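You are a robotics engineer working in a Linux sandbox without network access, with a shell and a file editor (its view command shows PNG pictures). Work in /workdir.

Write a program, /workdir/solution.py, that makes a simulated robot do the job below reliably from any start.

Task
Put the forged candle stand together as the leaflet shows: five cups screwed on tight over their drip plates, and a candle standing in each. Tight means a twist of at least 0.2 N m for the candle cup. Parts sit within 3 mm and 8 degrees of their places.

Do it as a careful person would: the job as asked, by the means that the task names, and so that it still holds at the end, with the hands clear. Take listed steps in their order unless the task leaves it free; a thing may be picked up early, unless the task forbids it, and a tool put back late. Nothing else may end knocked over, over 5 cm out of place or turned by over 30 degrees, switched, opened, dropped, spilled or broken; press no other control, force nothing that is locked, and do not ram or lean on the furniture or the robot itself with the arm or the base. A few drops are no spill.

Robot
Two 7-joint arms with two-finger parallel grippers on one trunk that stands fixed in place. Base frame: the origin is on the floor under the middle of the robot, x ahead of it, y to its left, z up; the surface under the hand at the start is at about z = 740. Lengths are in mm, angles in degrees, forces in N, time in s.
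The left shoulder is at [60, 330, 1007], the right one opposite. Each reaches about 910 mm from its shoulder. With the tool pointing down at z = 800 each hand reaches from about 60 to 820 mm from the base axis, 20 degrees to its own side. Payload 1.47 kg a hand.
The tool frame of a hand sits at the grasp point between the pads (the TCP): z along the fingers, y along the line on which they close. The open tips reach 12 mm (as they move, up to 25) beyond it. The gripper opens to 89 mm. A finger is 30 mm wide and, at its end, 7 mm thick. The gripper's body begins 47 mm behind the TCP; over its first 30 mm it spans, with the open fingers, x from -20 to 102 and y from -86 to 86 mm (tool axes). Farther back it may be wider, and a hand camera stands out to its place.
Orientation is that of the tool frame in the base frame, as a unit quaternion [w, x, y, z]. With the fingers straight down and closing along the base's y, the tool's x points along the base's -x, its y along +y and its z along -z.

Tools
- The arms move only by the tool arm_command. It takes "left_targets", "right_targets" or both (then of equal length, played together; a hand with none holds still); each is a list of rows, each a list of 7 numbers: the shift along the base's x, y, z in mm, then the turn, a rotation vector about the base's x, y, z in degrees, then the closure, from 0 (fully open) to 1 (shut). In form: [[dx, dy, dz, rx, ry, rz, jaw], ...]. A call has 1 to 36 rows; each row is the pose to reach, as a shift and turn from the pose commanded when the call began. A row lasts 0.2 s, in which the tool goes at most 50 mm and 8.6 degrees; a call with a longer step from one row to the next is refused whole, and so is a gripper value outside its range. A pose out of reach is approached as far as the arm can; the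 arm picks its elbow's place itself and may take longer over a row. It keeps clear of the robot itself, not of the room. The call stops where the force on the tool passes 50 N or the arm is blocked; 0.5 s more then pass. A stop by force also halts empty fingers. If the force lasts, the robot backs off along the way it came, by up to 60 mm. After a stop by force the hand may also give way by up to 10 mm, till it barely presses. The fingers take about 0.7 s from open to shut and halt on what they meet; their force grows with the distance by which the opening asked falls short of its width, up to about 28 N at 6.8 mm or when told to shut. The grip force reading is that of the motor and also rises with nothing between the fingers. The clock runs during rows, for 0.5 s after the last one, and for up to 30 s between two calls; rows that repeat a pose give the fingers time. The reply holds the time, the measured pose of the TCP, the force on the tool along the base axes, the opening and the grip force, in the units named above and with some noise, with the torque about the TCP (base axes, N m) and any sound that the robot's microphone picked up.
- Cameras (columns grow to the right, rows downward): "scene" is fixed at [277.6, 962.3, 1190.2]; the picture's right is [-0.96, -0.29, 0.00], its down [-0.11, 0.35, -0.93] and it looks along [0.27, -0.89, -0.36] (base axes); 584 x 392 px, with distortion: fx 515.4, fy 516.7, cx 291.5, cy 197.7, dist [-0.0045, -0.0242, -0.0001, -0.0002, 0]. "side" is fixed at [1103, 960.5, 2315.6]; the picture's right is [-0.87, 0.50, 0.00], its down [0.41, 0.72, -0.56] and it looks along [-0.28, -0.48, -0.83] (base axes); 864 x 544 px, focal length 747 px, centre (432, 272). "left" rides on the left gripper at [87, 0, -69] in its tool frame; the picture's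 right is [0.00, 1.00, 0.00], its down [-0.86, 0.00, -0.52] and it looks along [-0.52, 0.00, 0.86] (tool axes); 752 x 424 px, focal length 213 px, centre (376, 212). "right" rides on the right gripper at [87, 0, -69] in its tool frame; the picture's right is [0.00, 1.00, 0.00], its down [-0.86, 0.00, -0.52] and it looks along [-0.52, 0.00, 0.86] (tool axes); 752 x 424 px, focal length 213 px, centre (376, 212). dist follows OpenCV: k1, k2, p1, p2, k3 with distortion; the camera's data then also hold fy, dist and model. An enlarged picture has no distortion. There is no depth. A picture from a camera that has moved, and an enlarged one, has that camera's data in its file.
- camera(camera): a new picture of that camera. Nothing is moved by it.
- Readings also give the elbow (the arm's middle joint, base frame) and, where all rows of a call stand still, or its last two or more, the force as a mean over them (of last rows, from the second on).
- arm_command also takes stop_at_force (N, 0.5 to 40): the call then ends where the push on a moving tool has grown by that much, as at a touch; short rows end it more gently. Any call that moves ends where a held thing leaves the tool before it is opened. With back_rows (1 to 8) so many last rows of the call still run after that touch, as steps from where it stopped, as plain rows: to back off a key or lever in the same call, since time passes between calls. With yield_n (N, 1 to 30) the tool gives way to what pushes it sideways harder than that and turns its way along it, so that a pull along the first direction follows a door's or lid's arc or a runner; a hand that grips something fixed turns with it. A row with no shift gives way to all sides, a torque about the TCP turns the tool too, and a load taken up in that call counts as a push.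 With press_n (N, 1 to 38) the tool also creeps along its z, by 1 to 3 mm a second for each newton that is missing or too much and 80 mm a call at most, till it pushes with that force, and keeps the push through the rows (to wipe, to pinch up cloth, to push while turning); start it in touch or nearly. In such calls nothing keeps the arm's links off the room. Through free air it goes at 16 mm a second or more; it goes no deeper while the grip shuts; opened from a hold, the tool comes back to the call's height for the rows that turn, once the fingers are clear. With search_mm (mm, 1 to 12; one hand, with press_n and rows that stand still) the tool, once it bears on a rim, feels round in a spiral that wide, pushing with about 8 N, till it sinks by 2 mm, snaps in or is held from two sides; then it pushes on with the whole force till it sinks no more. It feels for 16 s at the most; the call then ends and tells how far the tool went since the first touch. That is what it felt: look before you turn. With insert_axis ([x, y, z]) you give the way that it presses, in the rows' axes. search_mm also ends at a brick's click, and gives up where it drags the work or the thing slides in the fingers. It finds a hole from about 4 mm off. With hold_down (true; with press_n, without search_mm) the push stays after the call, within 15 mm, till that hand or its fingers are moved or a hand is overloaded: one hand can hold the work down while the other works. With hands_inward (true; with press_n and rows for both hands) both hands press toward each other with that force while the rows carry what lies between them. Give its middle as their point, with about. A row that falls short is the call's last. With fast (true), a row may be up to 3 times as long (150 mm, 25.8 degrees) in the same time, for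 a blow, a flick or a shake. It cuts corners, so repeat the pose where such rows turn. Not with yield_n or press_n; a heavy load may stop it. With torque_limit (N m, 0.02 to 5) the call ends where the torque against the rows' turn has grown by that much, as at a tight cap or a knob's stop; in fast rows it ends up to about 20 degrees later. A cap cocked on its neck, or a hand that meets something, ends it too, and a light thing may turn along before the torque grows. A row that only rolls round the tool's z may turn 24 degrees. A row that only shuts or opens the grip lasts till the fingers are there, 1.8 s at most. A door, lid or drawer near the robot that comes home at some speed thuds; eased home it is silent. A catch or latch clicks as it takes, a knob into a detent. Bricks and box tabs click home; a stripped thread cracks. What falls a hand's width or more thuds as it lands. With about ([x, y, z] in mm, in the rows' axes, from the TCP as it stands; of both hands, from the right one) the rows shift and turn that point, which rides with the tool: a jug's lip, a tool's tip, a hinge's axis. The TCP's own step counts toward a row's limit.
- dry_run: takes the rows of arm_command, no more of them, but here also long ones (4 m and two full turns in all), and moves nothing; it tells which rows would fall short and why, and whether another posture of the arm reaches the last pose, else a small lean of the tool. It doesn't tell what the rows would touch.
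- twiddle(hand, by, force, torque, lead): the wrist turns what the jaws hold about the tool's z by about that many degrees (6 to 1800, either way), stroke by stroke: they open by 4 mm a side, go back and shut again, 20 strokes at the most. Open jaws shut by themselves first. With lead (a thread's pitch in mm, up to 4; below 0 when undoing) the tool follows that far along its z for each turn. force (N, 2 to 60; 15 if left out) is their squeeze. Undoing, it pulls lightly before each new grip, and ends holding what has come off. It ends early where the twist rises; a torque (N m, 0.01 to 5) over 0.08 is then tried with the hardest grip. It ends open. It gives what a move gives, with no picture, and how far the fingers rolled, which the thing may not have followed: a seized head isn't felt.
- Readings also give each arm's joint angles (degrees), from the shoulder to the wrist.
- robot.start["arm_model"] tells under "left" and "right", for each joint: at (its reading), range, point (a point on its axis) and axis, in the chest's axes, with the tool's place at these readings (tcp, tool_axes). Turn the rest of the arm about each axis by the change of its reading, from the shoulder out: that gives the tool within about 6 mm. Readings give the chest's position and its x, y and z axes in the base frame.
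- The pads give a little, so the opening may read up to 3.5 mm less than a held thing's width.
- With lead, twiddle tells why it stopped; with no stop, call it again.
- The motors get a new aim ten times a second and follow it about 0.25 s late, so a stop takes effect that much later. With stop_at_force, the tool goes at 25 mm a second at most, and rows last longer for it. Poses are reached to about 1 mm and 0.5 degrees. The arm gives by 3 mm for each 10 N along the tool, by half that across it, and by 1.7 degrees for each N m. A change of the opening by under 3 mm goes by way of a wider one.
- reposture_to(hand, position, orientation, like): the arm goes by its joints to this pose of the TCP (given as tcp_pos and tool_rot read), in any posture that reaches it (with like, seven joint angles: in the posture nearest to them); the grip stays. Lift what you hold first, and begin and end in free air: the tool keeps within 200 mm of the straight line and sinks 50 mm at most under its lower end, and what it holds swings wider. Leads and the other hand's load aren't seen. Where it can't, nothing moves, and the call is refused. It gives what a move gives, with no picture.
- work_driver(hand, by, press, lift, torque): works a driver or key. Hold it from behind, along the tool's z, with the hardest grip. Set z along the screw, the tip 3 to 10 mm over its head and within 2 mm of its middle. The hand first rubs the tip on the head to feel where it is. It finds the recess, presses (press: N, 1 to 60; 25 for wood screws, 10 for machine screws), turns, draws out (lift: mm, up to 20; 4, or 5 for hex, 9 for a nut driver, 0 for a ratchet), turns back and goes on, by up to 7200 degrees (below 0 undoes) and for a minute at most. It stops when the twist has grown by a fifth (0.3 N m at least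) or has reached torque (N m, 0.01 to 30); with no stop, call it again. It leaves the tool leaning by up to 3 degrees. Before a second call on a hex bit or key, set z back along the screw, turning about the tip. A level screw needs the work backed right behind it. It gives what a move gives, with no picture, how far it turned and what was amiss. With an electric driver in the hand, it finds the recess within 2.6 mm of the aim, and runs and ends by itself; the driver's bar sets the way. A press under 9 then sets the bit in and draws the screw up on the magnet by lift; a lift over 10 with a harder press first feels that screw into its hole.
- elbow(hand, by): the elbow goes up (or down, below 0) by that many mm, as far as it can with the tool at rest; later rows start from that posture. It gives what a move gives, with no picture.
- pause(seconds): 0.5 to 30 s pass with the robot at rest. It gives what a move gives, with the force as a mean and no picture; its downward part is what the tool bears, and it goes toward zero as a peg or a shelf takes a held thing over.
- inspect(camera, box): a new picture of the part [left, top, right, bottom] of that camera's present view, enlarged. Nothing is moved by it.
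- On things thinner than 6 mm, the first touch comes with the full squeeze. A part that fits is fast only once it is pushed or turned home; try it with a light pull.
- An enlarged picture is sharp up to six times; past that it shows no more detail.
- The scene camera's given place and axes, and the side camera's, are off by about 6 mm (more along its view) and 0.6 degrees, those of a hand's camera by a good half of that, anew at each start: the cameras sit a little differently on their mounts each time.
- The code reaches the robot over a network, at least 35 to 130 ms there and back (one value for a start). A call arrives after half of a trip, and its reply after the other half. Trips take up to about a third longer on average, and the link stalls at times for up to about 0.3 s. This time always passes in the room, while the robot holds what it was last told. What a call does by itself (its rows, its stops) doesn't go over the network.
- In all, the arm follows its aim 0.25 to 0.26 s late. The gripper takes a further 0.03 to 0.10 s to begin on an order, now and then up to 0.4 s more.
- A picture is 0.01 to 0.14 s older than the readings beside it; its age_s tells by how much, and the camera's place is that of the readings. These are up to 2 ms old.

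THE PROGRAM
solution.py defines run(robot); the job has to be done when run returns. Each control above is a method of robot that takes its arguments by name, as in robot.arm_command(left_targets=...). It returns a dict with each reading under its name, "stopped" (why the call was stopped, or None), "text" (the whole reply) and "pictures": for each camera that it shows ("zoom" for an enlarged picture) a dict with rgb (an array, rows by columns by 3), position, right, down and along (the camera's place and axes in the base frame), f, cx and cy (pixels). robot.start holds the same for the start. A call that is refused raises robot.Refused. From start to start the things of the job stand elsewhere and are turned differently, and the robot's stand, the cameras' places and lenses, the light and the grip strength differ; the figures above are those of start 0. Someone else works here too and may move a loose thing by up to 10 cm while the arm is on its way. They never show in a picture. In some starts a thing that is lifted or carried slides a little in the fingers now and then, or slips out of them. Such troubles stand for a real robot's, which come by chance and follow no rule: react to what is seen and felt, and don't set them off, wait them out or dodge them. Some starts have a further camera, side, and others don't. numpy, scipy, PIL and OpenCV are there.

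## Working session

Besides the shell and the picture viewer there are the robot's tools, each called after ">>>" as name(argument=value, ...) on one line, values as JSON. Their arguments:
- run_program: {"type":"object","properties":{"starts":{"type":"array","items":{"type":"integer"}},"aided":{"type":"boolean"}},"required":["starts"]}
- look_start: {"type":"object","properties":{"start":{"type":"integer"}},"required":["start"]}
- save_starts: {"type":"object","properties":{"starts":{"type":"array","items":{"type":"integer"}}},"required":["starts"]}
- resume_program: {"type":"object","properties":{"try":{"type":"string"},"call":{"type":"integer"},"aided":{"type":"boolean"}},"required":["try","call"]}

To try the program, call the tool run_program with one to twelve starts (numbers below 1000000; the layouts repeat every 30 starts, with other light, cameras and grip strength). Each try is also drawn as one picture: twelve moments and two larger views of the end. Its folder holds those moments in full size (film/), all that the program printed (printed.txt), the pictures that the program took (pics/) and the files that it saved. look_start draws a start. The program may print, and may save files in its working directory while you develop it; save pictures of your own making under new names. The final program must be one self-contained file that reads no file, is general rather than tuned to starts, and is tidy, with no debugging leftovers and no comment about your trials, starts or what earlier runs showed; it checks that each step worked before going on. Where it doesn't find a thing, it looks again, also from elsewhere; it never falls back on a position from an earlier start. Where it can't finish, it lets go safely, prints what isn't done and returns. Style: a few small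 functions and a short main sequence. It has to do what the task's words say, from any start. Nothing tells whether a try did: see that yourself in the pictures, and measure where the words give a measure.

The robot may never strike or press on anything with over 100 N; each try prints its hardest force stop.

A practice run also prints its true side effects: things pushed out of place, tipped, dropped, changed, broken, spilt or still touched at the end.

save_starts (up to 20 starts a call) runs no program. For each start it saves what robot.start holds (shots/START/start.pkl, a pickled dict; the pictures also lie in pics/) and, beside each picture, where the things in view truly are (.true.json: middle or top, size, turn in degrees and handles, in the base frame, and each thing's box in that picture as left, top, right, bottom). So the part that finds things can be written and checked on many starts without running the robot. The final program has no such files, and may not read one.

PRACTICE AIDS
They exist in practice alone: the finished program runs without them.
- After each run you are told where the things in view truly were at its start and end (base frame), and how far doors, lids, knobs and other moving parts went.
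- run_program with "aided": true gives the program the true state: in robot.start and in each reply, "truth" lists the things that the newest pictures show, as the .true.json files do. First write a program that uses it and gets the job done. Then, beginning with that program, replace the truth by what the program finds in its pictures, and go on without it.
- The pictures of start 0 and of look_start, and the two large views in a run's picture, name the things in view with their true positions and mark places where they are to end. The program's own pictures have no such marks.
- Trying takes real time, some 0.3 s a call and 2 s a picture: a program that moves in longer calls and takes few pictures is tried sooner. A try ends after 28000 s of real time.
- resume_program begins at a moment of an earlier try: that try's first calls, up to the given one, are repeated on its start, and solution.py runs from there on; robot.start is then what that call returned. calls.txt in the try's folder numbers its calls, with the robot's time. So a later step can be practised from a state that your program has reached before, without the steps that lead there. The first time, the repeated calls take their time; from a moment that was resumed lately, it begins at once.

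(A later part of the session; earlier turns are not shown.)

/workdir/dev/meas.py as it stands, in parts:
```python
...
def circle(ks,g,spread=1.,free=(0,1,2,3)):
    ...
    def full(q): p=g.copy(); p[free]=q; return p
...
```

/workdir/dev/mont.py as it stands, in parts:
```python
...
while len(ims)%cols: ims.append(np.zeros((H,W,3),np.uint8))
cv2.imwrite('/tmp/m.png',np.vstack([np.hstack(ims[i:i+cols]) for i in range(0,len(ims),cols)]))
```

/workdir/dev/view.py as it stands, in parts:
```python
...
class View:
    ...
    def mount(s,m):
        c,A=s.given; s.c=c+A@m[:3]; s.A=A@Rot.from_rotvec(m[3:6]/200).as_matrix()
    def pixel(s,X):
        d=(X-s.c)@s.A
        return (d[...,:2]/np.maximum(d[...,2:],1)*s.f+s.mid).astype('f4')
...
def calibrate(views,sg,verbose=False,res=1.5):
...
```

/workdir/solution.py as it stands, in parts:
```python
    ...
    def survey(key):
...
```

>>> run_program(starts=[0,1,2,3,4,5,6,7,8,9,10,11], aided=true)

```text
start 0: the program ran to its end; ended at 231 s after 127 calls; force stops 0; side effects: none; picture: runs/013_start0/film.png
truly, at the start (base frame, mm): candle stand foot middle [687.0, 2.0, 840.0], turned -68.0 degrees; twisted sleeve middle [898.0, 204.0, 771.0], turned 28.0 degrees; long scrolled arm middle [771.0, 278.0, 768.0], turned -87.0 degrees; brass collar middle [511.0, 71.0, 753.0], turned -136.0 degrees; short scrolled arm middle [679.0, 440.0, 765.0], turned 91.0 degrees; bright spindle middle [688.0, 252.0, 763.0], turned 15.0 degrees; drip plate middle [585.0, -196.0, 760.0], turned -60.0 degrees; candle middle [521.0, 377.0, 791.0], turned -88.0 degrees; drip plate middle [631.0, -274.0, 760.0], turned -60.0 degrees; candle middle [523.0, 321.0, 791.0], turned -88.0 degrees; drip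 plate middle [676.0, -351.0, 760.0], turned -60.0 degrees; candle middle [525.0, 265.0, 791.0], turned -88.0 degrees; drip plate middle [677.0, -195.0, 760.0], turned -60.0 degrees; candle middle [527.0, 209.0, 791.0], turned -88.0 degrees; drip plate middle [722.0, -272.0, 760.0], turned -60.0 degrees; candle middle [529.0, 153.0, 791.0], turned -88.0 degrees
truly, at the end (base frame, mm): candle stand foot middle [687.0, 2.0, 840.0], turned -68.0 degrees; twisted sleeve middle [898.0, 204.0, 771.0], turned 28.0 degrees; long scrolled arm middle [771.0, 278.0, 768.0], turned -87.0 degrees; brass collar middle [512.0, -100.0, 756.0], turned -128.0 degrees; short scrolled arm middle [460.0, -326.0, 755.0], turned 64.0 degrees; bright spindle middle [369.0, -239.0, 763.0], turned -22.0 degrees; drip plate middle [396.0, -244.0, 783.0], turned -53.0 degrees; candle middle [459.0, 11.0, 751.0], turned 137.0 degrees; drip plate middle [386.0, -77.0, 744.0], turned -49.0 degrees; candle middle [482.0, -228.0, 751.0], turned -75.0 degrees; drip plate middle [675.0, -352.0, 760.0], turned -60.0 degrees; candle middle [524.0, 265.0, 791.0], turned -87.0 degrees; drip plate middle [677.0, -195.0, 760.0], turned -60.0 degrees; candle middle [527.0, 209.0, 791.0], turned -87.0 degrees; drip plate middle [722.0, -272.0, 760.0], turned -60.0 degrees; candle middle [529.0, 153.0, 791.0], turned -87.0 degrees

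start 1: the program crashed; ended at 104 s after 60 calls; force stops 0; side effects: none; picture: runs/013_start1/film.png
truly, at the start (base frame, mm): candle stand foot middle [791.0, 110.0, 840.0], turned -178.0 degrees; twisted sleeve middle [498.0, 43.0, 771.0], turned -47.0 degrees; long scrolled arm middle [937.0, 344.0, 768.0], turned -43.0 degrees; brass collar middle [604.0, 325.0, 753.0], turned 87.0 degrees; short scrolled arm middle [740.0, 350.0, 765.0], turned -91.0 degrees; bright spindle middle [639.0, 199.0, 763.0], turned 106.0 degrees; drip plate middle [700.0, -189.0, 760.0], turned -92.0 degrees; candle middle [402.0, 385.0, 791.0], turned -65.0 degrees; drip plate middle [697.0, -279.0, 760.0], turned -92.0 degrees; candle middle [426.0, 335.0, 791.0], turned -65.0 degrees; drip plate middle [694.0, -369.0, 760.0], turned -92.0 degrees; candle middle [450.0, 284.0, 791.0], turned -65.0 degrees; drip plate middle [778.0, -236.0, 760.0], turned -92.0 degrees; candle middle [473.0, 233.0, 791.0], turned -65.0 degrees; drip plate middle [776.0, -326.0, 760.0], turned -92.0 degrees; candle middle [497.0, 182.0, 791.0], turned -65.0 degrees
truly, at the end (base frame, mm): candle stand foot middle [791.0, 110.0, 840.0], turned -178.0 degrees; twisted sleeve middle [455.0, -170.0, 755.0], turned -71.0 degrees; long scrolled arm middle [937.0, 344.0, 768.0], turned -43.0 degrees; brass collar middle [374.0, -103.0, 753.0], turned 16.0 degrees; short scrolled arm middle [740.0, 350.0, 765.0], turned -91.0 degrees; bright spindle middle [334.0, -177.0, 763.0], turned 60.0 degrees; drip plate middle [700.0, -189.0, 760.0], turned -92.0 degrees; candle middle [402.0, 385.0, 791.0], turned -65.0 degrees; drip plate middle [697.0, -279.0, 760.0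], turned -92.0 degrees; candle middle [426.0, 335.0, 791.0], turned -65.0 degrees; drip plate middle [694.0, -369.0, 760.0], turned -92.0 degrees; candle middle [450.0, 284.0, 791.0], turned -65.0 degrees; drip plate middle [778.0, -236.0, 760.0], turned -92.0 degrees; candle middle [473.0, 233.0, 791.0], turned -65.0 degrees; drip plate middle [776.0, -326.0, 760.0], turned -92.0 degrees; candle middle [497.0, 182.0, 791.0], turned -65.0 degrees
Traceback (most recent call last):
  File "solution.py", line 34, in run
    home(A,[*xy,1020],yaw); A.move([*xy,z+60],ori(yaw),jaw=1-w/89); A.move([*xy,z],ori(yaw),step=25); A.grip(0)
    ~~~~^^^^^^^^^^^^^^^^^^
  File "/workdir/dev/base.py", line 46, in home
    r=A.robot.reposture_to(hand=A.side,position=[float(v) for v in p],orientation=[float(v) for v in q[[3,0,1,2]]],like=[float(v) for v in(-sg*az,0,0,115,0,60,sg*rel)])
Refused: it found no way there; nothing moved

start 2: the program ran to its end; ended at 244 s after 137 calls; force stops 0; side effects: none; picture: runs/013_start2/film.png
truly, at the start (base frame, mm): candle stand foot middle [652.0, 157.0, 840.0], turned 94.0 degrees; twisted sleeve middle [674.0, 590.0, 771.0], turned -167.0 degrees; long scrolled arm middle [902.0, 215.0, 768.0], turned -152.0 degrees; brass collar middle [611.0, 312.0, 753.0], turned -21.0 degrees; short scrolled arm middle [687.0, 453.0, 765.0], turned -92.0 degrees; bright spindle middle [487.0, 239.0, 763.0], turned -80.0 degrees; drip plate middle [721.0, -32.0, 760.0], turned -108.0 degrees; candle middle [497.0, 575.0, 791.0], turned -83.0 degrees; drip plate middle [692.0, -118.0, 760.0], turned -108.0 degrees; candle middle [504.0, 520.0, 791.0], turned -83.0 degrees; drip plate middle [664.0, -203.0, 760.0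], turned -108.0 degrees; candle middle [510.0, 464.0, 791.0], turned -83.0 degrees; drip plate middle [783.0, -100.0, 760.0], turned -108.0 degrees; candle middle [517.0, 408.0, 791.0], turned -83.0 degrees; drip plate middle [754.0, -185.0, 760.0], turned -108.0 degrees; candle middle [523.0, 353.0, 791.0], turned -83.0 degrees
truly, at the end (base frame, mm): candle stand foot middle [652.0, 157.0, 840.0], turned 94.0 degrees; twisted sleeve middle [507.0, -116.0, 771.0], turned 124.0 degrees; long scrolled arm middle [902.0, 215.0, 768.0], turned -152.0 degrees; brass collar middle [521.0, 22.0, 757.0], turned -69.0 degrees; short scrolled arm middle [350.0, 21.0, 754.0], turned -85.0 degrees; bright spindle middle [276.0, -23.0, 752.0], turned -118.0 degrees; drip plate middle [720.0, -32.0, 760.0], turned -108.0 degrees; candle middle [366.0, -115.0, 786.0], turned -157.0 degrees; drip plate middle [334.0, -280.0, 744.0], turned -96.0 degrees; candle middle [329.0, -150.0, 786.0], turned -152.0 degrees; drip plate middle [464.0, -104.0, 744.0], turned -80.0 degrees; candle middle [510.0, 464.0, 791.0], turned -83.0 degrees; drip plate middle [782.0, -99.0, 760.0], turned -108.0 degrees; candle middle [517.0, 408.0, 791.0], turned -83.0 degrees; drip plate middle [754.0, -185.0, 760.0], turned -108.0 degrees; candle middle [523.0, 353.0, 791.0], turned -83.0 degrees

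start 3: the program ran to its end; ended at 228 s after 127 calls; force stops 0; side effects: none; picture: runs/013_start3/film.png
truly, at the start (base frame, mm): candle stand foot middle [687.0, 111.0, 840.0], turned 35.0 degrees; twisted sleeve middle [599.0, 603.0, 771.0], turned 129.0 degrees; long scrolled arm middle [886.0, 373.0, 768.0], turned -17.0 degrees; brass collar middle [537.0, 508.0, 753.0], turned -111.0 degrees; short scrolled arm middle [899.0, 193.0, 765.0], turned -62.0 degrees; bright spindle middle [700.0, 306.0, 763.0], turned -2.0 degrees; drip plate middle [700.0, -51.0, 760.0], turned -108.0 degrees; candle middle [398.0, 447.0, 791.0], turned -83.0 degrees; drip plate middle [671.0, -136.0, 760.0], turned -108.0 degrees; candle middle [405.0, 391.0, 791.0], turned -83.0 degrees; drip plate middle [643.0, -221.0, 760.0], turned -108.0 degrees; candle middle [412.0, 336.0, 791.0], turned -83.0 degrees; drip plate middle [762.0, -119.0, 760.0], turned -108.0 degrees; candle middle [419.0, 280.0, 791.0], turned -83.0 degrees; drip plate middle [733.0, -204.0, 760.0], turned -108.0 degrees; candle middle [426.0, 224.0, 791.0], turned -83.0 degrees
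truly, at the end (base frame, mm): candle stand foot middle [687.0, 111.0, 840.0], turned 35.0 degrees; twisted sleeve middle [358.0, -188.0, 771.0], turned 49.0 degrees; long scrolled arm middle [886.0, 373.0, 768.0], turned -17.0 degrees; brass collar middle [534.0, 436.0, 753.0], turned -112.0 degrees; short scrolled arm middle [899.0, 193.0, 765.0], turned -62.0 degrees; bright spindle middle [446.0, -30.0, 763.0], turned -32.0 degrees; drip plate middle [701.0, -50.0, 760.0], turned -109.0 degrees; candle middle [367.0, -354.0, 751.0], turned -156.0 degrees; drip plate middle [238.0, -316.0, 744.0], turned -79.0 degrees; candle middle [498.0, -78.0, 751.0], turned -20.0 degrees; drip plate middle [402.0, -170.0, 744.0], turned -90.0 degrees; candle middle [412.0, 336.0, 791.0], turned -83.0 degrees; drip plate middle [762.0, -118.0, 760.0], turned -109.0 degrees; candle middle [419.0, 280.0, 791.0], turned -83.0 degrees; drip plate middle [733.0, -203.0, 760.0], turned -109.0 degrees; candle middle [426.0, 224.0, 791.0], turned -83.0 degrees

start 4: the program crashed; ended at 124 s after 70 calls; force stops 0; side effects: none; picture: runs/013_start4/film.png
truly, at the start (base frame, mm): candle stand foot middle [653.0, 112.0, 840.0], turned -164.0 degrees; twisted sleeve middle [646.0, 412.0, 771.0], turned 76.0 degrees; long scrolled arm middle [765.0, 380.0, 768.0], turned -89.0 degrees; brass collar middle [395.0, 363.0, 753.0], turned -76.0 degrees; short scrolled arm middle [706.0, 438.0, 765.0], turned -89.0 degrees; bright spindle middle [821.0, 253.0, 763.0], turned -65.0 degrees; drip plate middle [687.0, -80.0, 760.0], turned -100.0 degrees; candle middle [545.0, 507.0, 791.0], turned -91.0 degrees; drip plate middle [671.0, -169.0, 760.0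], turned -100.0 degrees; candle middle [544.0, 451.0, 791.0], turned -91.0 degrees; drip plate middle [655.0, -257.0, 760.0], turned -100.0 degrees; candle middle [543.0, 395.0, 791.0], turned -91.0 degrees; drip plate middle [758.0, -139.0, 760.0], turned -100.0 degrees; candle middle [542.0, 339.0, 791.0], turned -91.0 degrees; drip plate middle [741.0, -228.0, 760.0], turned -100.0 degrees; candle middle [541.0, 283.0, 791.0], turned -91.0 degrees
truly, at the end (base frame, mm): candle stand foot middle [704.0, 47.0, 840.0], turned -158.0 degrees; twisted sleeve middle [474.0, -12.0, 771.0], turned 23.0 degrees; long scrolled arm middle [765.0, 380.0, 768.0], turned -89.0 degrees; brass collar middle [292.0, -161.0, 756.0], turned 42.0 degrees; short scrolled arm middle [706.0, 438.0, 765.0], turned -89.0 degrees; bright spindle middle [821.0, 253.0, 763.0], turned -65.0 degrees; drip plate middle [687.0, -80.0, 760.0], turned -100.0 degrees; candle middle [368.0, -217.0, 786.0], turned -156.0 degrees; drip plate middle [671.0, -169.0, 760.0], turned -100.0 degrees; candle middle [442.0, -66.0, 751.0], turned 72.0 degrees; drip plate middle [655.0, -257.0, 760.0], turned -100.0 degrees; candle middle [543.0, 395.0, 791.0], turned -91.0 degrees; drip plate middle [758.0, -139.0, 760.0], turned -100.0 degrees; candle middle [542.0, 339.0, 791.0], turned -91.0 degrees; drip plate middle [741.0, -228.0, 760.0], turned -100.0 degrees; candle middle [541.0, 283.0, 791.0], turned -91.0 degrees
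Traceback (most recent call last):
  File "solution.py", line 34, in run
    home(A,[*xy,1020],yaw); A.move([*xy,z+60],ori(yaw),jaw=1-w/89); A.move([*xy,z],ori(yaw),step=25); A.grip(0)
    ~~~~^^^^^^^^^^^^^^^^^^
  File "/workdir/dev/base.py", line 46, in home
    r=A.robot.reposture_to(hand=A.side,position=[float(v) for v in p],orientation=[float(v) for v in q[[3,0,1,2]]],like=[float(v) for v in(-sg*az,0,0,115,0,60,sg*rel)])
Refused: it found no way there; nothing moved

start 5: the program ran to its end; ended at 246 s after 135 calls; force stops 0; side effects: none; picture: runs/013_start5/film.png
truly, at the start (base frame, mm): candle stand foot middle [676.0, 1.0, 840.0], turned 144.0 degrees; twisted sleeve middle [503.0, -44.0, 771.0], turned -177.0 degrees; long scrolled arm middle [866.0, 119.0, 768.0], turned 97.0 degrees; brass collar middle [459.0, 340.0, 753.0], turned -77.0 degrees; short scrolled arm middle [676.0, 259.0, 765.0], turned 58.0 degrees; bright spindle middle [687.0, 403.0, 763.0], turned -71.0 degrees; drip plate middle [690.0, -188.0, 760.0], turned -82.0 degrees; candle middle [525.0, 432.0, 791.0], turned -90.0 degrees; drip plate middle [703.0, -277.0, 760.0], turned -82.0 degrees; candle middle [525.0, 376.0, 791.0], turned -90.0 degrees; drip plate middle [715.0, -366.0, 760.0], turned -82.0 degrees; candle middle [525.0, 320.0, 791.0], turned -90.0 degrees; drip plate middle [775.0, -221.0, 760.0], turned -82.0 degrees; candle middle [525.0, 264.0, 791.0], turned -90.0 degrees; drip plate middle [788.0, -310.0, 760.0], turned -82.0 degrees; candle middle [525.0, 208.0, 791.0], turned -90.0 degrees
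truly, at the end (base frame, mm): candle stand foot middle [676.0, 1.0, 840.0], turned 144.0 degrees; twisted sleeve middle [500.0, 0.0, 771.0], turned -170.0 degrees; long scrolled arm middle [866.0, 119.0, 768.0], turned 97.0 degrees; brass collar middle [508.0, 160.0, 756.0], turned 103.0 degrees; short scrolled arm middle [424.0, -250.0, 765.0], turned 19.0 degrees; bright spindle middle [771.0, 437.0, 763.0], turned -64.0 degrees; drip plate middle [563.0, -140.0, 744.0], turned 99.0 degrees; candle middle [405.0, -125.0, 751.0], turned -105.0 degrees; drip plate middle [480.0, -73.0, 744.0], turned -62.0 degrees; candle middle [363.0, -81.0, 751.0], turned 133.0 degrees; drip plate middle [715.0, -366.0, 760.0], turned -82.0 degrees; candle middle [524.0, 321.0, 791.0], turned -90.0 degrees; drip plate middle [775.0, -221.0, 760.0], turned -82.0 degrees; candle middle [525.0, 265.0, 791.0], turned -90.0 degrees; drip plate middle [788.0, -310.0, 760.0], turned -82.0 degrees; candle middle [525.0, 208.0, 791.0], turned -90.0 degrees

start 6: the program ran to its end; ended at 217 s after 117 calls; force stops 0; side effects: none; picture: runs/013_start6/film.png
truly, at the start (base frame, mm): candle stand foot middle [754.0, 64.0, 840.0], turned -180.0 degrees; twisted sleeve middle [768.0, 248.0, 771.0], turned -9.0 degrees; long scrolled arm middle [822.0, 335.0, 768.0], turned 180.0 degrees; brass collar middle [584.0, 85.0, 753.0], turned -42.0 degrees; short scrolled arm middle [647.0, 490.0, 765.0], turned 89.0 degrees; bright spindle middle [445.0, 348.0, 763.0], turned -76.0 degrees; drip plate middle [627.0, -71.0, 760.0], turned -86.0 degrees; candle middle [513.0, 444.0, 791.0], turned -85.0 degrees; drip plate middle [634.0, -161.0, 760.0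], turned -86.0 degrees; candle middle [518.0, 388.0, 791.0], turned -85.0 degrees; drip plate middle [641.0, -251.0, 760.0], turned -86.0 degrees; candle middle [523.0, 332.0, 791.0], turned -85.0 degrees; drip plate middle [710.0, -110.0, 760.0], turned -86.0 degrees; candle middle [528.0, 276.0, 791.0], turned -85.0 degrees; drip plate middle [717.0, -200.0, 760.0], turned -86.0 degrees; candle middle [533.0, 220.0, 791.0], turned -85.0 degrees
truly, at the end (base frame, mm): candle stand foot middle [754.0, 64.0, 840.0], turned -180.0 degrees; twisted sleeve middle [768.0, 248.0, 771.0], turned -9.0 degrees; long scrolled arm middle [822.0, 335.0, 768.0], turned 180.0 degrees; brass collar middle [509.0, -185.0, 753.0], turned -66.0 degrees; short scrolled arm middle [308.0, -199.0, 765.0], turned 48.0 degrees; bright spindle middle [445.0, 348.0, 763.0], turned -76.0 degrees; drip plate middle [458.0, -185.0, 744.0], turned -92.0 degrees; candle middle [319.0, -20.0, 786.0], turned -143.0 degrees; drip plate middle [476.0, -338.0, 744.0], turned -76.0 degrees; candle middle [516.0, -179.0, 812.0], turned -129.0 degrees; drip plate middle [643.0, -251.0, 760.0], turned -85.0 degrees; candle middle [523.0, 334.0, 791.0], turned -85.0 degrees; drip plate middle [712.0, -110.0, 760.0], turned -85.0 degrees; candle middle [528.0, 278.0, 791.0], turned -85.0 degrees; drip plate middle [719.0, -199.0, 760.0], turned -85.0 degrees; candle middle [533.0, 223.0, 791.0], turned -85.0 degrees

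start 7: the program ran to its end; ended at 219 s after 127 calls; force stops 0; side effects: none; picture: runs/013_start7/film.png
truly, at the start (base frame, mm): candle stand foot middle [586.0, 27.0, 840.0], turned 167.0 degrees; twisted sleeve middle [744.0, 49.0, 771.0], turned 78.0 degrees; long scrolled arm middle [826.0, 263.0, 768.0], turned 91.0 degrees; brass collar middle [610.0, 189.0, 753.0], turned -153.0 degrees; short scrolled arm middle [659.0, 374.0, 765.0], turned 119.0 degrees; bright spindle middle [593.0, 504.0, 763.0], turned 27.0 degrees; drip plate middle [548.0, -146.0, 760.0], turned -89.0 degrees; candle middle [396.0, 357.0, 791.0], turned -79.0 degrees; drip plate middle [550.0, -236.0, 760.0], turned -89.0 degrees; candle middle [407.0, 302.0, 791.0], turned -79.0 degrees; drip plate middle [552.0, -326.0, 760.0], turned -89.0 degrees; candle middle [418.0, 247.0, 791.0], turned -79.0 degrees; drip plate middle [629.0, -189.0, 760.0], turned -89.0 degrees; candle middle [429.0, 192.0, 791.0], turned -79.0 degrees; drip plate middle [631.0, -279.0, 760.0], turned -89.0 degrees; candle middle [440.0, 137.0, 791.0], turned -79.0 degrees
truly, at the end (base frame, mm): candle stand foot middle [586.0, 27.0, 840.0], turned 167.0 degrees; twisted sleeve middle [744.0, 49.0, 771.0], turned 78.0 degrees; long scrolled arm middle [826.0, 263.0, 768.0], turned 91.0 degrees; brass collar middle [356.0, -131.0, 753.0], turned -160.0 degrees; short scrolled arm middle [425.0, -209.0, 755.0], turned 113.0 degrees; bright spindle middle [373.0, -13.0, 763.0], turned -35.0 degrees; drip plate middle [365.0, -78.0, 744.0], turned 63.0 degrees; candle middle [463.0, -135.0, 750.0], turned -165.0 degrees; drip plate middle [442.0, -158.0, 754.0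], turned 148.0 degrees; candle middle [334.0, -264.0, 786.0], turned -118.0 degrees; drip plate middle [552.0, -326.0, 760.0], turned -88.0 degrees; candle middle [418.0, 247.0, 791.0], turned -79.0 degrees; drip plate middle [628.0, -189.0, 760.0], turned -88.0 degrees; candle middle [429.0, 192.0, 791.0], turned -79.0 degrees; drip plate middle [630.0, -279.0, 760.0], turned -88.0 degrees; candle middle [440.0, 137.0, 791.0], turned -79.0 degrees

start 8: the program ran to its end; ended at 239 s after 135 calls; force stops 0; side effects: none; picture: runs/013_start8/film.png
truly, at the start (base frame, mm): candle stand foot middle [704.0, -42.0, 840.0], turned 18.0 degrees; twisted sleeve middle [536.0, -39.0, 771.0], turned 177.0 degrees; long scrolled arm middle [698.0, 418.0, 768.0], turned -97.0 degrees; brass collar middle [512.0, 80.0, 753.0], turned 0.0 degrees; short scrolled arm middle [814.0, 180.0, 765.0], turned -76.0 degrees; bright spindle middle [647.0, 226.0, 763.0], turned -143.0 degrees; drip plate middle [654.0, -218.0, 760.0], turned -74.0 degrees; candle middle [441.0, 408.0, 791.0], turned -70.0 degrees; drip plate middle [679.0, -305.0, 760.0], turned -74.0 degrees; candle middle [460.0, 356.0, 791.0], turned -70.0 degrees; drip plate middle [705.0, -391.0, 760.0], turned -74.0 degrees; candle middle [479.0, 303.0, 791.0], turned -70.0 degrees; drip plate middle [743.0, -239.0, 760.0], turned -74.0 degrees; candle middle [498.0, 250.0, 791.0], turned -70.0 degrees; drip plate middle [769.0, -325.0, 760.0], turned -74.0 degrees; candle middle [517.0, 198.0, 791.0], turned -70.0 degrees
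truly, at the end (base frame, mm): candle stand foot middle [704.0, -42.0, 840.0], turned 18.0 degrees; twisted sleeve middle [457.0, -213.0, 771.0], turned -174.0 degrees; long scrolled arm middle [281.0, -312.0, 755.0], turned -37.0 degrees; brass collar middle [500.0, -237.0, 753.0], turned -16.0 degrees; short scrolled arm middle [814.0, 180.0, 765.0], turned -76.0 degrees; bright spindle middle [546.0, -148.0, 763.0], turned -143.0 degrees; drip plate middle [618.0, -273.0, 744.0], turned -156.0 degrees; candle middle [464.0, -97.0, 751.0], turned -173.0 degrees; drip plate middle [569.0, -288.0, 749.0], turned 91.0 degrees; candle middle [481.0, 10.0, 751.0], turned 138.0 degrees; drip plate middle [578.0, -287.0, 744.0], turned 24.0 degrees; candle middle [479.0, 303.0, 791.0], turned -70.0 degrees; drip plate middle [742.0, -224.0, 758.0], turned -92.0 degrees; candle middle [498.0, 250.0, 791.0], turned -70.0 degrees; drip plate middle [690.0, -296.0, 757.0], turned -79.0 degrees; candle middle [517.0, 198.0, 791.0], turned -70.0 degrees

start 9: the program ran to its end; ended at 256 s after 137 calls; force stops 0; side effects: none; picture: runs/013_start9/film.png
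truly, at the start (base frame, mm): candle stand foot middle [737.0, -33.0, 840.0], turned -91.0 degrees; twisted sleeve middle [703.0, 152.0, 771.0], turned -115.0 degrees; long scrolled arm middle [814.0, 260.0, 768.0], turned 115.0 degrees; brass collar middle [522.0, -73.0, 753.0], turned -134.0 degrees; short scrolled arm middle [563.0, 339.0, 765.0], turned -110.0 degrees; bright spindle middle [664.0, 331.0, 763.0], turned -179.0 degrees; drip plate middle [568.0, -208.0, 760.0], turned -79.0 degrees; candle middle [410.0, 329.0, 791.0], turned -81.0 degrees; drip plate middle [585.0, -296.0, 760.0], turned -79.0 degrees; candle middle [419.0, 273.0, 791.0], turned -81.0 degrees; drip plate middle [601.0, -384.0, 760.0], turned -79.0 degrees; candle middle [427.0, 218.0, 791.0], turned -81.0 degrees; drip plate middle [655.0, -237.0, 760.0], turned -79.0 degrees; candle middle [436.0, 163.0, 791.0], turned -81.0 degrees; drip plate middle [672.0, -325.0, 760.0], turned -79.0 degrees; candle middle [444.0, 107.0, 791.0], turned -81.0 degrees
truly, at the end (base frame, mm): candle stand foot middle [737.0, -33.0, 840.0], turned -91.0 degrees; twisted sleeve middle [425.0, -254.0, 771.0], turned -134.0 degrees; long scrolled arm middle [814.0, 260.0, 768.0], turned 115.0 degrees; brass collar middle [494.0, -26.0, 753.0], turned -130.0 degrees; short scrolled arm middle [446.0, -92.0, 765.0], turned -156.0 degrees; bright spindle middle [336.0, 0.0, 752.0], turned 136.0 degrees; drip plate middle [441.0, -215.0, 757.0], turned -55.0 degrees; candle middle [315.0, -199.0, 751.0], turned 137.0 degrees; drip plate middle [532.0, -21.0, 749.0], turned -39.0 degrees; candle middle [456.0, -282.0, 751.0], turned -174.0 degrees; drip plate middle [602.0, -384.0, 760.0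], turned -79.0 degrees; candle middle [426.0, 218.0, 791.0], turned -81.0 degrees; drip plate middle [655.0, -237.0, 760.0], turned -79.0 degrees; candle middle [435.0, 163.0, 791.0], turned -81.0 degrees; drip plate middle [672.0, -325.0, 760.0], turned -79.0 degrees; candle middle [444.0, 107.0, 791.0], turned -81.0 degrees

start 10: the program crashed; ended at 46 s after 30 calls; force stops 0; side effects: none; picture: runs/013_start10/film.png
truly, at the start (base frame, mm): candle stand foot middle [440.0, 169.0, 840.0], turned 9.0 degrees; twisted sleeve middle [840.0, 432.0, 771.0], turned 34.0 degrees; long scrolled arm middle [773.0, 442.0, 768.0], turned -94.0 degrees; brass collar middle [670.0, 36.0, 753.0], turned 147.0 degrees; short scrolled arm middle [686.0, 407.0, 765.0], turned 77.0 degrees; bright spindle middle [587.0, 465.0, 763.0], turned -96.0 degrees; drip plate middle [661.0, -67.0, 760.0], turned -70.0 degrees; candle middle [526.0, 536.0, 791.0], turned -104.0 degrees; drip plate middle [692.0, -152.0, 760.0], turned -70.0 degrees; candle middle [513.0, 482.0, 791.0], turned -104.0 degrees; drip plate middle [723.0, -236.0, 760.0], turned -70.0 degrees; candle middle [500.0, 428.0, 791.0], turned -104.0 degrees; drip plate middle [751.0, -81.0, 760.0], turned -70.0 degrees; candle middle [486.0, 373.0, 791.0], turned -104.0 degrees; drip plate middle [783.0, -166.0, 760.0], turned -70.0 degrees; candle middle [473.0, 319.0, 791.0], turned -104.0 degrees
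truly, at the end (base frame, mm): candle stand foot middle [440.0, 169.0, 840.0], turned 9.0 degrees; twisted sleeve middle [840.0, 432.0, 771.0], turned 34.0 degrees; long scrolled arm middle [773.0, 442.0, 768.0], turned -94.0 degrees; brass collar middle [670.0, 36.0, 753.0], turned 147.0 degrees; short scrolled arm middle [686.0, 407.0, 765.0], turned 77.0 degrees; bright spindle middle [587.0, 465.0, 763.0], turned -96.0 degrees; drip plate middle [661.0, -67.0, 760.0], turned -70.0 degrees; candle middle [526.0, 536.0, 791.0], turned -104.0 degrees; drip plate middle [692.0, -152.0, 760.0], turned -70.0 degrees; candle middle [513.0, 482.0, 791.0], turned -104.0 degrees; drip plate middle [723.0, -236.0, 760.0], turned -70.0 degrees; candle middle [500.0, 428.0, 791.0], turned -104.0 degrees; drip plate middle [751.0, -81.0, 760.0], turned -70.0 degrees; candle middle [486.0, 373.0, 791.0], turned -104.0 degrees; drip plate middle [783.0, -166.0, 760.0], turned -70.0 degrees; candle middle [473.0, 319.0, 791.0], turned -104.0 degrees
Traceback (most recent call last):
  File "solution.py", line 34, in run
    home(A,[*xy,1020],yaw); A.move([*xy,z+60],ori(yaw),jaw=1-w/89); A.move([*xy,z],ori(yaw),step=25); A.grip(0)
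    ~~~~^^^^^^^^^^^^^^^^^^
  File "/workdir/dev/base.py", line 46, in home
    r=A.robot.reposture_to(hand=A.side,position=[float(v) for v in p],orientation=[float(v) for v in q[[3,0,1,2]]],like=[float(v) for v in(-sg*az,0,0,115,0,60,sg*rel)])
Refused: it found no way there; nothing moved

start 11: the program ran to its end; ended at 212 s after 123 calls; force stops 0; side effects: none; picture: runs/013_start11/film.png
truly, at the start (base frame, mm): candle stand foot middle [454.0, -36.0, 840.0], turned -153.0 degrees; twisted sleeve middle [761.0, 64.0, 771.0], turned -23.0 degrees; long scrolled arm middle [814.0, 277.0, 768.0], turned -101.0 degrees; brass collar middle [477.0, 160.0, 753.0], turned -110.0 degrees; short scrolled arm middle [680.0, 327.0, 765.0], turned -106.0 degrees; bright spindle middle [493.0, 394.0, 763.0], turned -15.0 degrees; drip plate middle [612.0, -212.0, 760.0], turned -90.0 degrees; candle middle [556.0, 380.0, 791.0], turned -85.0 degrees; drip plate middle [612.0, -302.0, 760.0], turned -90.0 degrees; candle middle [561.0, 324.0, 791.0], turned -85.0 degrees; drip plate middle [613.0, -392.0, 760.0], turned -90.0 degrees; candle middle [565.0, 269.0, 791.0], turned -85.0 degrees; drip plate middle [692.0, -257.0, 760.0], turned -90.0 degrees; candle middle [570.0, 213.0, 791.0], turned -85.0 degrees; drip plate middle [693.0, -347.0, 760.0], turned -90.0 degrees; candle middle [574.0, 157.0, 791.0], turned -85.0 degrees
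truly, at the end (base frame, mm): candle stand foot middle [454.0, -36.0, 840.0], turned -153.0 degrees; twisted sleeve middle [761.0, 64.0, 771.0], turned -23.0 degrees; long scrolled arm middle [814.0, 277.0, 768.0], turned -101.0 degrees; brass collar middle [422.0, -142.0, 753.0], turned -142.0 degrees; short scrolled arm middle [503.0, -315.0, 755.0], turned -120.0 degrees; bright spindle middle [357.0, 60.0, 752.0], turned 93.0 degrees; drip plate middle [528.0, -298.0, 751.0], turned -93.0 degrees; candle middle [339.0, -77.0, 751.0], turned 135.0 degrees; drip plate middle [410.0, -205.0, 744.0], turned -57.0 degrees; candle middle [509.0, -235.0, 751.0], turned -42.0 degrees; drip plate middle [613.0, -392.0, 760.0], turned -90.0 degrees; candle middle [564.0, 269.0, 791.0], turned -85.0 degrees; drip plate middle [692.0, -256.0, 760.0], turned -90.0 degrees; candle middle [569.0, 213.0, 791.0], turned -85.0 degrees; drip plate middle [692.0, -346.0, 760.0], turned -90.0 degrees; candle middle [574.0, 157.0, 791.0], turned -85.0 degrees
```

```bash
cd /workdir; for s in 0 1 2 3 4 5 6 7 8 9 10 11; do echo "start $s: $(grep -E '^HELD|left the tool' runs/013_start$s/log.txt | sed -E 's/^HELD //; s/.*move n=([0-9]+) to (\[[^]]*\]) err (\[[^]]*\]).*/LOST(n=\1 err \3)/' | tr -s ' ' | tr '\n' ';')"; done; tail -n2 runs/013_start1/log.txt runs/013_start4/log.txt runs/013_start10/log.txt | cut -c1-200; df -h /workdir | tail -1; du -sh runs
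```

```text
start 0: collar 35.4;spindle 26.7;short 30.2;candle 21.3;candle 21.1;plate 52.9;plate 52.2;
start 1: collar 35.1;spindle 26.0;sleeve 29.4;
start 2: collar 34.8;spindle 24.3;sleeve 32.1;short 30.0;candle 21.2;candle 21.2;plate 53.5;plate 52.9;
start 3: collar 0.0;spindle 24.4;sleeve 31.2;candle 20.8;candle 20.9;plate 50.1;plate 49.4;
start 4: collar 33.3;sleeve 31.8;candle 21.0;candle 21.3;
start 5: collar 35.2;spindle 0.0;sleeve 29.6;short 29.9;candle 21.4;candle 21.5;plate 49.8;plate 53.4;
start 6: collar 35.1;short 30.0;candle 21.4;candle 21.2;plate 52.1;plate 52.4;
start 7: collar 33.4;spindle 26.2;short 30.1;candle 21.0;candle 21.4;plate 53.6;plate 53.4;
start 8: collar 33.1;spindle 25.9;sleeve 29.5;long 29.8;candle 21.3;candle 21.2;plate 4.8;LOST(n=5 err [ 3.9 -0.8 -176.2]);plate 0.0;
start 9: collar 0.2;spindle 24.6;sleeve 29.6;short 29.8;candle 21.0;candle 21.2;plate 49.5;plate 49.7;
start 10: 
start 11: collar 35.5;spindle 24.4;short 30.0;candle 21.3;candle 20.7;plate 53.5;plate 53.4;
==> runs/013_start1/log.txt <==
[103.9] left move n=19 to [ 280.  600. 1060.] err [-0.2 -0.2  0.1] [-0.06 -0.1   0.1 ] w=70.2 ff=0.0 F=[ 0.7  0.  -0.5] T=[-0.03 -0.03 -0.01] q=[ 20. -46. -48. 124. -32.  91. -78.] stop=None 
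JOB short [740. 350.] 89.0 142.09778977068004

==> runs/013_start4/log.txt <==
[124.3] left move n=15 to [ 280.  600. 1060.] err [ 1.8 -4.7  1.6] [ 0.31  0.08 -0.16] w=70.1 ff=0.0 F=[ 0.4 -0.1 -0.1] T=[-0.02  0.01  0.01] q=[ -5. -33. -34. 125. -18.  83. -93.] stop=None 
JOB plate [687. -80.] -53.26163948903907 97.91888246117695

==> runs/013_start10/log.txt <==
[45.9] right move n=8 to [ 280. -600. 1060.] err [ 2.5  0.3 -1.2] [ 0.1  -0.05 -0.05] w=9.0 ff=0.0 F=[-0.4  0.2 -0.4] T=[-0.02 -0.04  0.04] q=[-70. -26.  16. 126.   7.  80.  -7.] stop=None 
JOB collar [670.  36.] 4.267457700937353 233.7343797097077
/dev/vda        252G  2.4G   79G   3% /
714M	runs
```

```bash
cd /workdir; cat > /tmp/t.py <<'E'
import pickle,numpy as np
for s in range(12):
    S=pickle.load(open(f'/workdir/runs/013_start{s}/survey.pkl','rb'))
    if 'b' in S: print(s,[(t['name'].split()[-1][:4],t['tilt']) for t in S['b']['truth'] if t['tilt']>2])
E
python3 /tmp/t.py; grep -n "JOB plate" -A7 runs/013_start8/log.txt | cut -c1-170
```

```text
0 [('coll', 79), ('arm', 90), ('plat', 27), ('cand', 90), ('cand', 90)]
2 [('coll', 57), ('arm', 97), ('spin', 90)]
3 [('cand', 90), ('cand', 90)]
5 [('coll', 79), ('cand', 90), ('cand', 90)]
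6 []
7 [('arm', 90), ('plat', 180), ('cand', 90), ('plat', 155)]
8 [('arm', 90), ('plat', 180), ('cand', 90), ('plat', 12), ('cand', 90), ('plat', 3), ('plat', 3)]
9 [('spin', 90), ('plat', 46), ('cand', 90), ('plat', 22), ('cand', 90)]
11 [('arm', 90), ('spin', 90), ('plat', 29), ('cand', 90), ('cand', 90)]
90:JOB plate [ 654. -218.] -64.32211732568597 152.1684949572897
91-[167.6] right home [ 654.6 -217.4 1020. ] [10. 27.  1. 73. -0. 81. 75.] 
92-[169.3] right move n=5 to [ 654. -218.  831.] err [ 1.7 -2.2 -0.6] [0.02 0.26 0.15] w=65.9 ff=0.0 F=[ 0.  -0.6 -1.3] T=[ 0.   -0.03 -0.02] q=[10. 34.  0. 92. -0. 54. 7
93-[170.5] right move n=3 to [ 654. -218.  771.] err [-2.3  1.7  0.9] [ 0.02  0.25 -0.36] w=65.9 ff=0.1 F=[-0.5  0.6  0.5] T=[-0.02  0.01  0.01] q=[11. 40. -0. 94.  0. 46
94-[171.9] right grip 0 -> w=24.7 ff=28.0 p=[ 652.5 -216.8  773.4] F=[ 0.5 -1.3  3.4] T=[-0.03  0.1  -0.03] 
95-[173.9] right move n=6 to [ 654. -218. 1000.] err [-0.8  1.3 -1.5] [ 0.32  0.07 -0.26] w=4.8 ff=26.8 F=[-0.6  0.1 -3.6] T=[ 0.05 -0.01  0.  ] q=[11. 26. -1. 77.  1. 77
96-[176.2] right move n=8 to [ 345.2 -286.9 1000. ] err [ 2.01 -1.08 -0.9 ] [-0.41 -0.08 -0.03] w=4.8 ff=27.0 F=[-0.8  0.  -4.3] T=[0.06 0.03 0.  ] q=[ 10. -37.  -1. 144.
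97-[177.2] right move n=2 to [ 345.2 -286.9  940.8] err [-0.79 -1.28  1.6 ] [-0.26 -0.02 -0.  ] w=4.8 ff=27.0 F=[-0.8  1.4  0.1] T=[-0.1   0.01 -0.04] q=[ 10. -36.  -1. 1
--
102:JOB plate [ 679. -305.] -57.687210947044846 233.84029378920727
103-[185.2] right home [ 680.  -302.8 1019.3] [ 5. 31. -4. 66.  2. 84. 59.] 
104-[187.0] right move n=5 to [ 679. -305.  831.] err [-0.3 -2.3  0.2] [ 0.14 -0.47 -0.47] w=65.9 ff=0.1 F=[-0.7 -0.4  0.1] T=[ 0.   -0.01 -0.02] q=[ 5. 36. -4. 89.  3. 5
105-[188.2] right move n=3 to [ 679. -305.  771.] err [ 0.9 -2.6 10.8] [-0.42 -0.29 -0.05] w=68.8 ff=7.0 F=[-3.4 -3.6 15.4] T=[-0.37  0.36  0.01] q=[ 5. 42. -4. 89.  3. 4
106-[189.6] right grip 0 -> w=0.0 ff=22.0 p=[ 683.3 -302.9  781.9] F=[ 3.4  2.2 12.2] T=[ 0.01 -0.06 -0.02] 
107-[190.7] right move n=5 to [ 679. -305. 1000.] err [   3.9   -0.8 -176.2] [ 0.15 -1.39  0.2 ] w=0.0 ff=15.7 F=[2.6 0.3 5. ] T=[0.   0.15 0.  ] q=[ 5. 38. -4. 89.  3. 5
108-HELD plate 0.0
109-[192.8] right grip 70 -> w=70.2 ff=0.1 p=[ 676.5 -305.9  812.9] F=[-0.1  0.3 -0.3] T=[ 0.06  0.   -0.02] 
```

View /workdir/runs/013_start8/film.png

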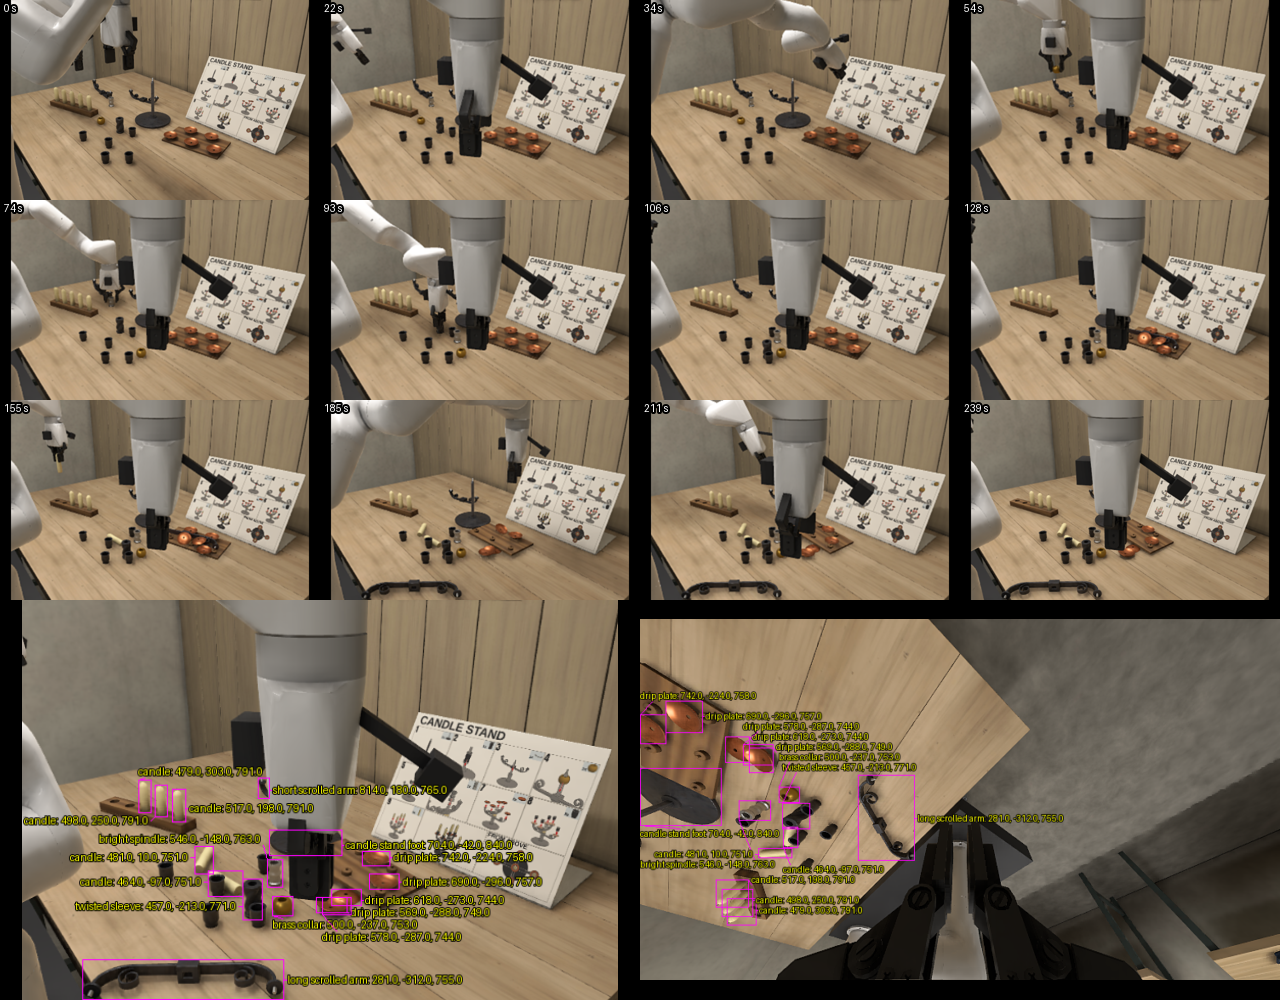

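```bash
cd /workdir; cat > dev/sv.py <<'E'
import sys; sys.path.insert(0,'/workdir/dev')
from view import *
import pickle,os,glob
def load(s,key='a'):
    f=glob.glob(f'/workdir/runs/01[345]_start{s}/survey.pkl')[0]; S=pickle.load(open(f,'rb')); c=f.replace('survey','mount')
    if not os.path.exists(c): pickle.dump({k:calibrate([View(p) for p in [S['start'][k]]+S['a'][k]],sg) for k,sg in(('left',1),('right',-1))},open(c,'wb'))
    M=pickle.load(open(c,'rb'))
    if key not in S: return None,None
    V=[]
    for k in M:
        for p in S[key][k]:
            v=View(p,M[k]); v.width=p['width']; V.append(v)
    return V,S[key]['truth']
E
cat > /tmp/t.py <<'E'
from sv import *
import matplotlib
E
cd dev; python3 /tmp/t.py 2>&1 | tail -1; python3 -c "import matplotlib" ; cat > /tmp/t.py <<'E'
import sys; sys.path.insert(0,'/workdir/dev')
from sv import *
from collections import defaultdict
D=defaultdict(list)
for s in range(12):
    V,T=load(s); print(s,[m.round(1).tolist() for m in pickle.load(open(f'/workdir/runs/013_start{s}/mount.pkl','rb')).values()],end=' ')
    refs=[]
    for v in V:
        l=np.log(cv2.GaussianBlur(v.rgb.astype('f4'),(0,0),0.7)+10)
        X=np.stack(np.meshgrid(np.arange(250,850,8.),np.arange(-500,650,8.),[740.]),-1).reshape(-1,3); uv=v.pixel(X); ok=(uv[:,0]>100)&(uv[:,0]<650)&(uv[:,1]>0)&(uv[:,1]<240)
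        px=l[uv[ok,1].astype(int),uv[ok,0].astype(int)]; ref=np.median(px,0); refs.append(np.exp(ref)-10)
        def add(n,P):
            uv=v.pixel(np.array(P,float).reshape(-1,3)); ok=(uv[:,0]>1)&(uv[:,0]<750)&(uv[:,1]>0)&(uv[:,1]<240)&(np.linalg.norm(np.array(P).reshape(-1,3)-v.c,axis=1)<520)
            for q in l[np.round(uv[ok,1]).astype(int),np.round(uv[ok,0]).astype(int)]-ref: D[n].append([q[0]-q[1],q[1]-q[2],q[1]])
        add('table',X[::40])
        for t in T:
            c=np.array(t['centre']); n=t['name']; rng=np.random.default_rng(0); a=rng.uniform(0,6.3,12); e=np.c_[np.cos(a),np.sin(a),0*a]
            if 'foot' in n: add(n,c*[1,1,0]+[0,0,752]+60*e)
            elif 'arm' in n: y=np.radians(t['yaw']); add('arm',c*[1,1,0]+[0,0,748]+np.linspace(-60,60,12)[:,None]*[np.cos(y),np.sin(y),0])
            elif 'plate' in n: add(n,c+16*e[:4]); add('board',c*[1,1,0]+[0,0,748]+32*e[:4])
            else: add(n,c+4*e[:4]+rng.uniform(-.4,.4,(4,1))*[0,0,t['size'][2]])
            if n=='candle': add('rack',c*[1,1,0]+[0,0,762]+20*e[:4])
        add('leaflet',[[920,-250+k,850] for k in range(0,100,10)])
    print(np.mean(refs[:6],0).round(),np.mean(refs[6:],0).round())
im=np.full((800,1400,3),255,'u1'); cols=[(0,0,0),(255,0,0),(0,160,0),(0,0,255),(200,200,0),(255,0,255),(0,200,200),(128,128,128),(255,128,0),(128,0,0),(0,0,128)]
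for (n,d),c in zip(D.items(),cols):
    d=np.array(d); print(n,len(d),np.percentile(d,[10,50,90],axis=0).T.round(2).tolist())
    for a,b,v in d[::max(1,len(d)//700)]:
        cv2.circle(im,(int(300+a*700),int(500-b*500)),1,c,-1); cv2.circle(im,(int(1200+v*250),int(500-b*500)),1,c,-1)
    cv2.putText(im,n,(5,20+20*list(D).index(n)),0,.6,c)
cv2.imwrite('/tmp/m.png',im)
E
python3 /tmp/t.py
```

```text
ModuleNotFoundError: No module named 'sv'
0 [[-0.7, -0.4, 2.2, 0.7, -0.1, -0.6, -0.6], [1.4, -1.4, -0.9, 1.5, 0.5, -0.7, -0.5]] [177. 148. 112.] [188. 157. 118.]
1 [[-1.1, 3.8, 0.2, -1.1, -1.3, -0.0, 0.7], [-0.5, 1.1, 0.9, 1.1, -0.7, -1.1, 1.0]] [174. 145. 109.] [157. 134. 100.]
2 [[4.2, 1.0, 0.3, -0.2, 0.9, 1.9, -0.1], [3.1, 1.3, 4.1, 0.1, 0.2, -2.1, -0.3]] [165. 142. 111.] [196. 166. 126.]
3 [[-0.7, 0.4, 4.5, 1.5, -0.6, 1.4, 0.8], [0.9, 0.7, -4.3, 0.9, -0.4, 0.5, -0.2]] [193. 157. 118.] [175. 149. 116.]
4 [[-3.4, -0.3, 3.3, -0.4, -0.6, 0.3, -0.4], [0.5, -2.0, -8.2, 2.0, 0.8, -0.5, 0.5]] [172. 146. 110.] [178. 150. 113.]
5 [[0.2, 1.3, -4.0, 1.1, -1.1, -0.1, 0.1], [1.3, 0.7, 2.1, 2.5, 0.2, -0.8, 0.2]] [153. 129.  97.] [189. 159. 122.]
6 [[1.8, -2.4, -1.2, -1.0, -1.5, -0.1, -0.4], [0.2, 1.4, 8.4, 0.8, -0.3, -0.3, 0.8]] [170. 142. 105.] [165. 139. 104.]
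7 [[2.5, 0.9, 2.0, -1.4, -0.2, 0.1, 0.1], [3.8, 2.1, 5.9, -0.5, -0.5, 0.7, -0.1]] [165. 135. 102.] [155. 129.  97.]
8 [[2.5, -1.3, 5.9, 0.2, -0.2, 0.8, -0.3], [0.2, -0.7, 8.6, -0.9, -0.0, -0.9, 0.7]] [171. 147. 112.] [156. 129.  95.]
9 [[3.7, -1.6, 5.2, 0.3, 0.7, 0.9, -0.9], [2.6, 3.3, -1.3, 0.6, 0.1, -0.6, -0.6]] [158. 150. 123.] [177. 150. 117.]
10 [[1.8, -2.5, -2.7, 0.7, 0.4, 0.5, 0.2], [-1.4, -1.4, 3.5, -0.1, -1.1, 0.1, 1.1]] [179. 153. 120.] [160. 137. 104.]
11 [[-0.5, 1.9, 2.5, 0.3, -0.5, 0.7, -0.4], [-2.0, 0.7, -5.9, 0.5, 1.6, 0.6, 0.8]] [160. 137. 104.] [169. 144. 110.]
table 7274 [[-0.02, -0.0, 0.02], [-0.04, -0.01, 0.02], [-0.58, -0.0, 0.09]]
arm 625 [[-0.13, -0.1, -0.07], [-0.25, -0.22, -0.18], [-1.44, -1.06, -0.85]]
twisted sleeve 153 [[-0.14, -0.08, -0.02], [-0.26, -0.2, -0.08], [-1.49, -1.04, -0.72]]
leaflet 391 [[-0.15, -0.12, -0.1], [-0.19, -0.18, -0.17], [-0.17, 0.38, 0.47]]
candle stand foot 662 [[-0.14, -0.11, -0.08], [-0.27, -0.23, -0.19], [-1.02, -0.9, -0.42]]
drip plate 640 [[0.29, 0.39, 0.43], [0.17, 0.23, 0.28], [-0.85, -0.6, -0.03]]
board 661 [[0.01, 0.11, 0.37], [-0.01, 0.08, 0.22], [-0.73, -0.46, -0.08]]
brass collar 137 [[0.01, 0.14, 0.28], [0.05, 0.59, 1.08], [-1.22, -0.72, -0.22]]
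candle 463 [[-0.08, -0.04, 0.04], [0.02, 0.09, 0.2], [-0.67, -0.02, 0.36]]
rack 455 [[-0.04, 0.09, 0.11], [-0.0, 0.05, 0.11], [-0.67, -0.43, 0.1]]
bright spindle 96 [[-0.12, -0.05, -0.0], [-0.2, -0.11, -0.02], [-1.02, -0.38, -0.13]]Traceback (most recent call last):
  File "<string>", line 1, in <module>
    import matplotlib
ModuleNotFoundError: No module named 'matplotlib'
```

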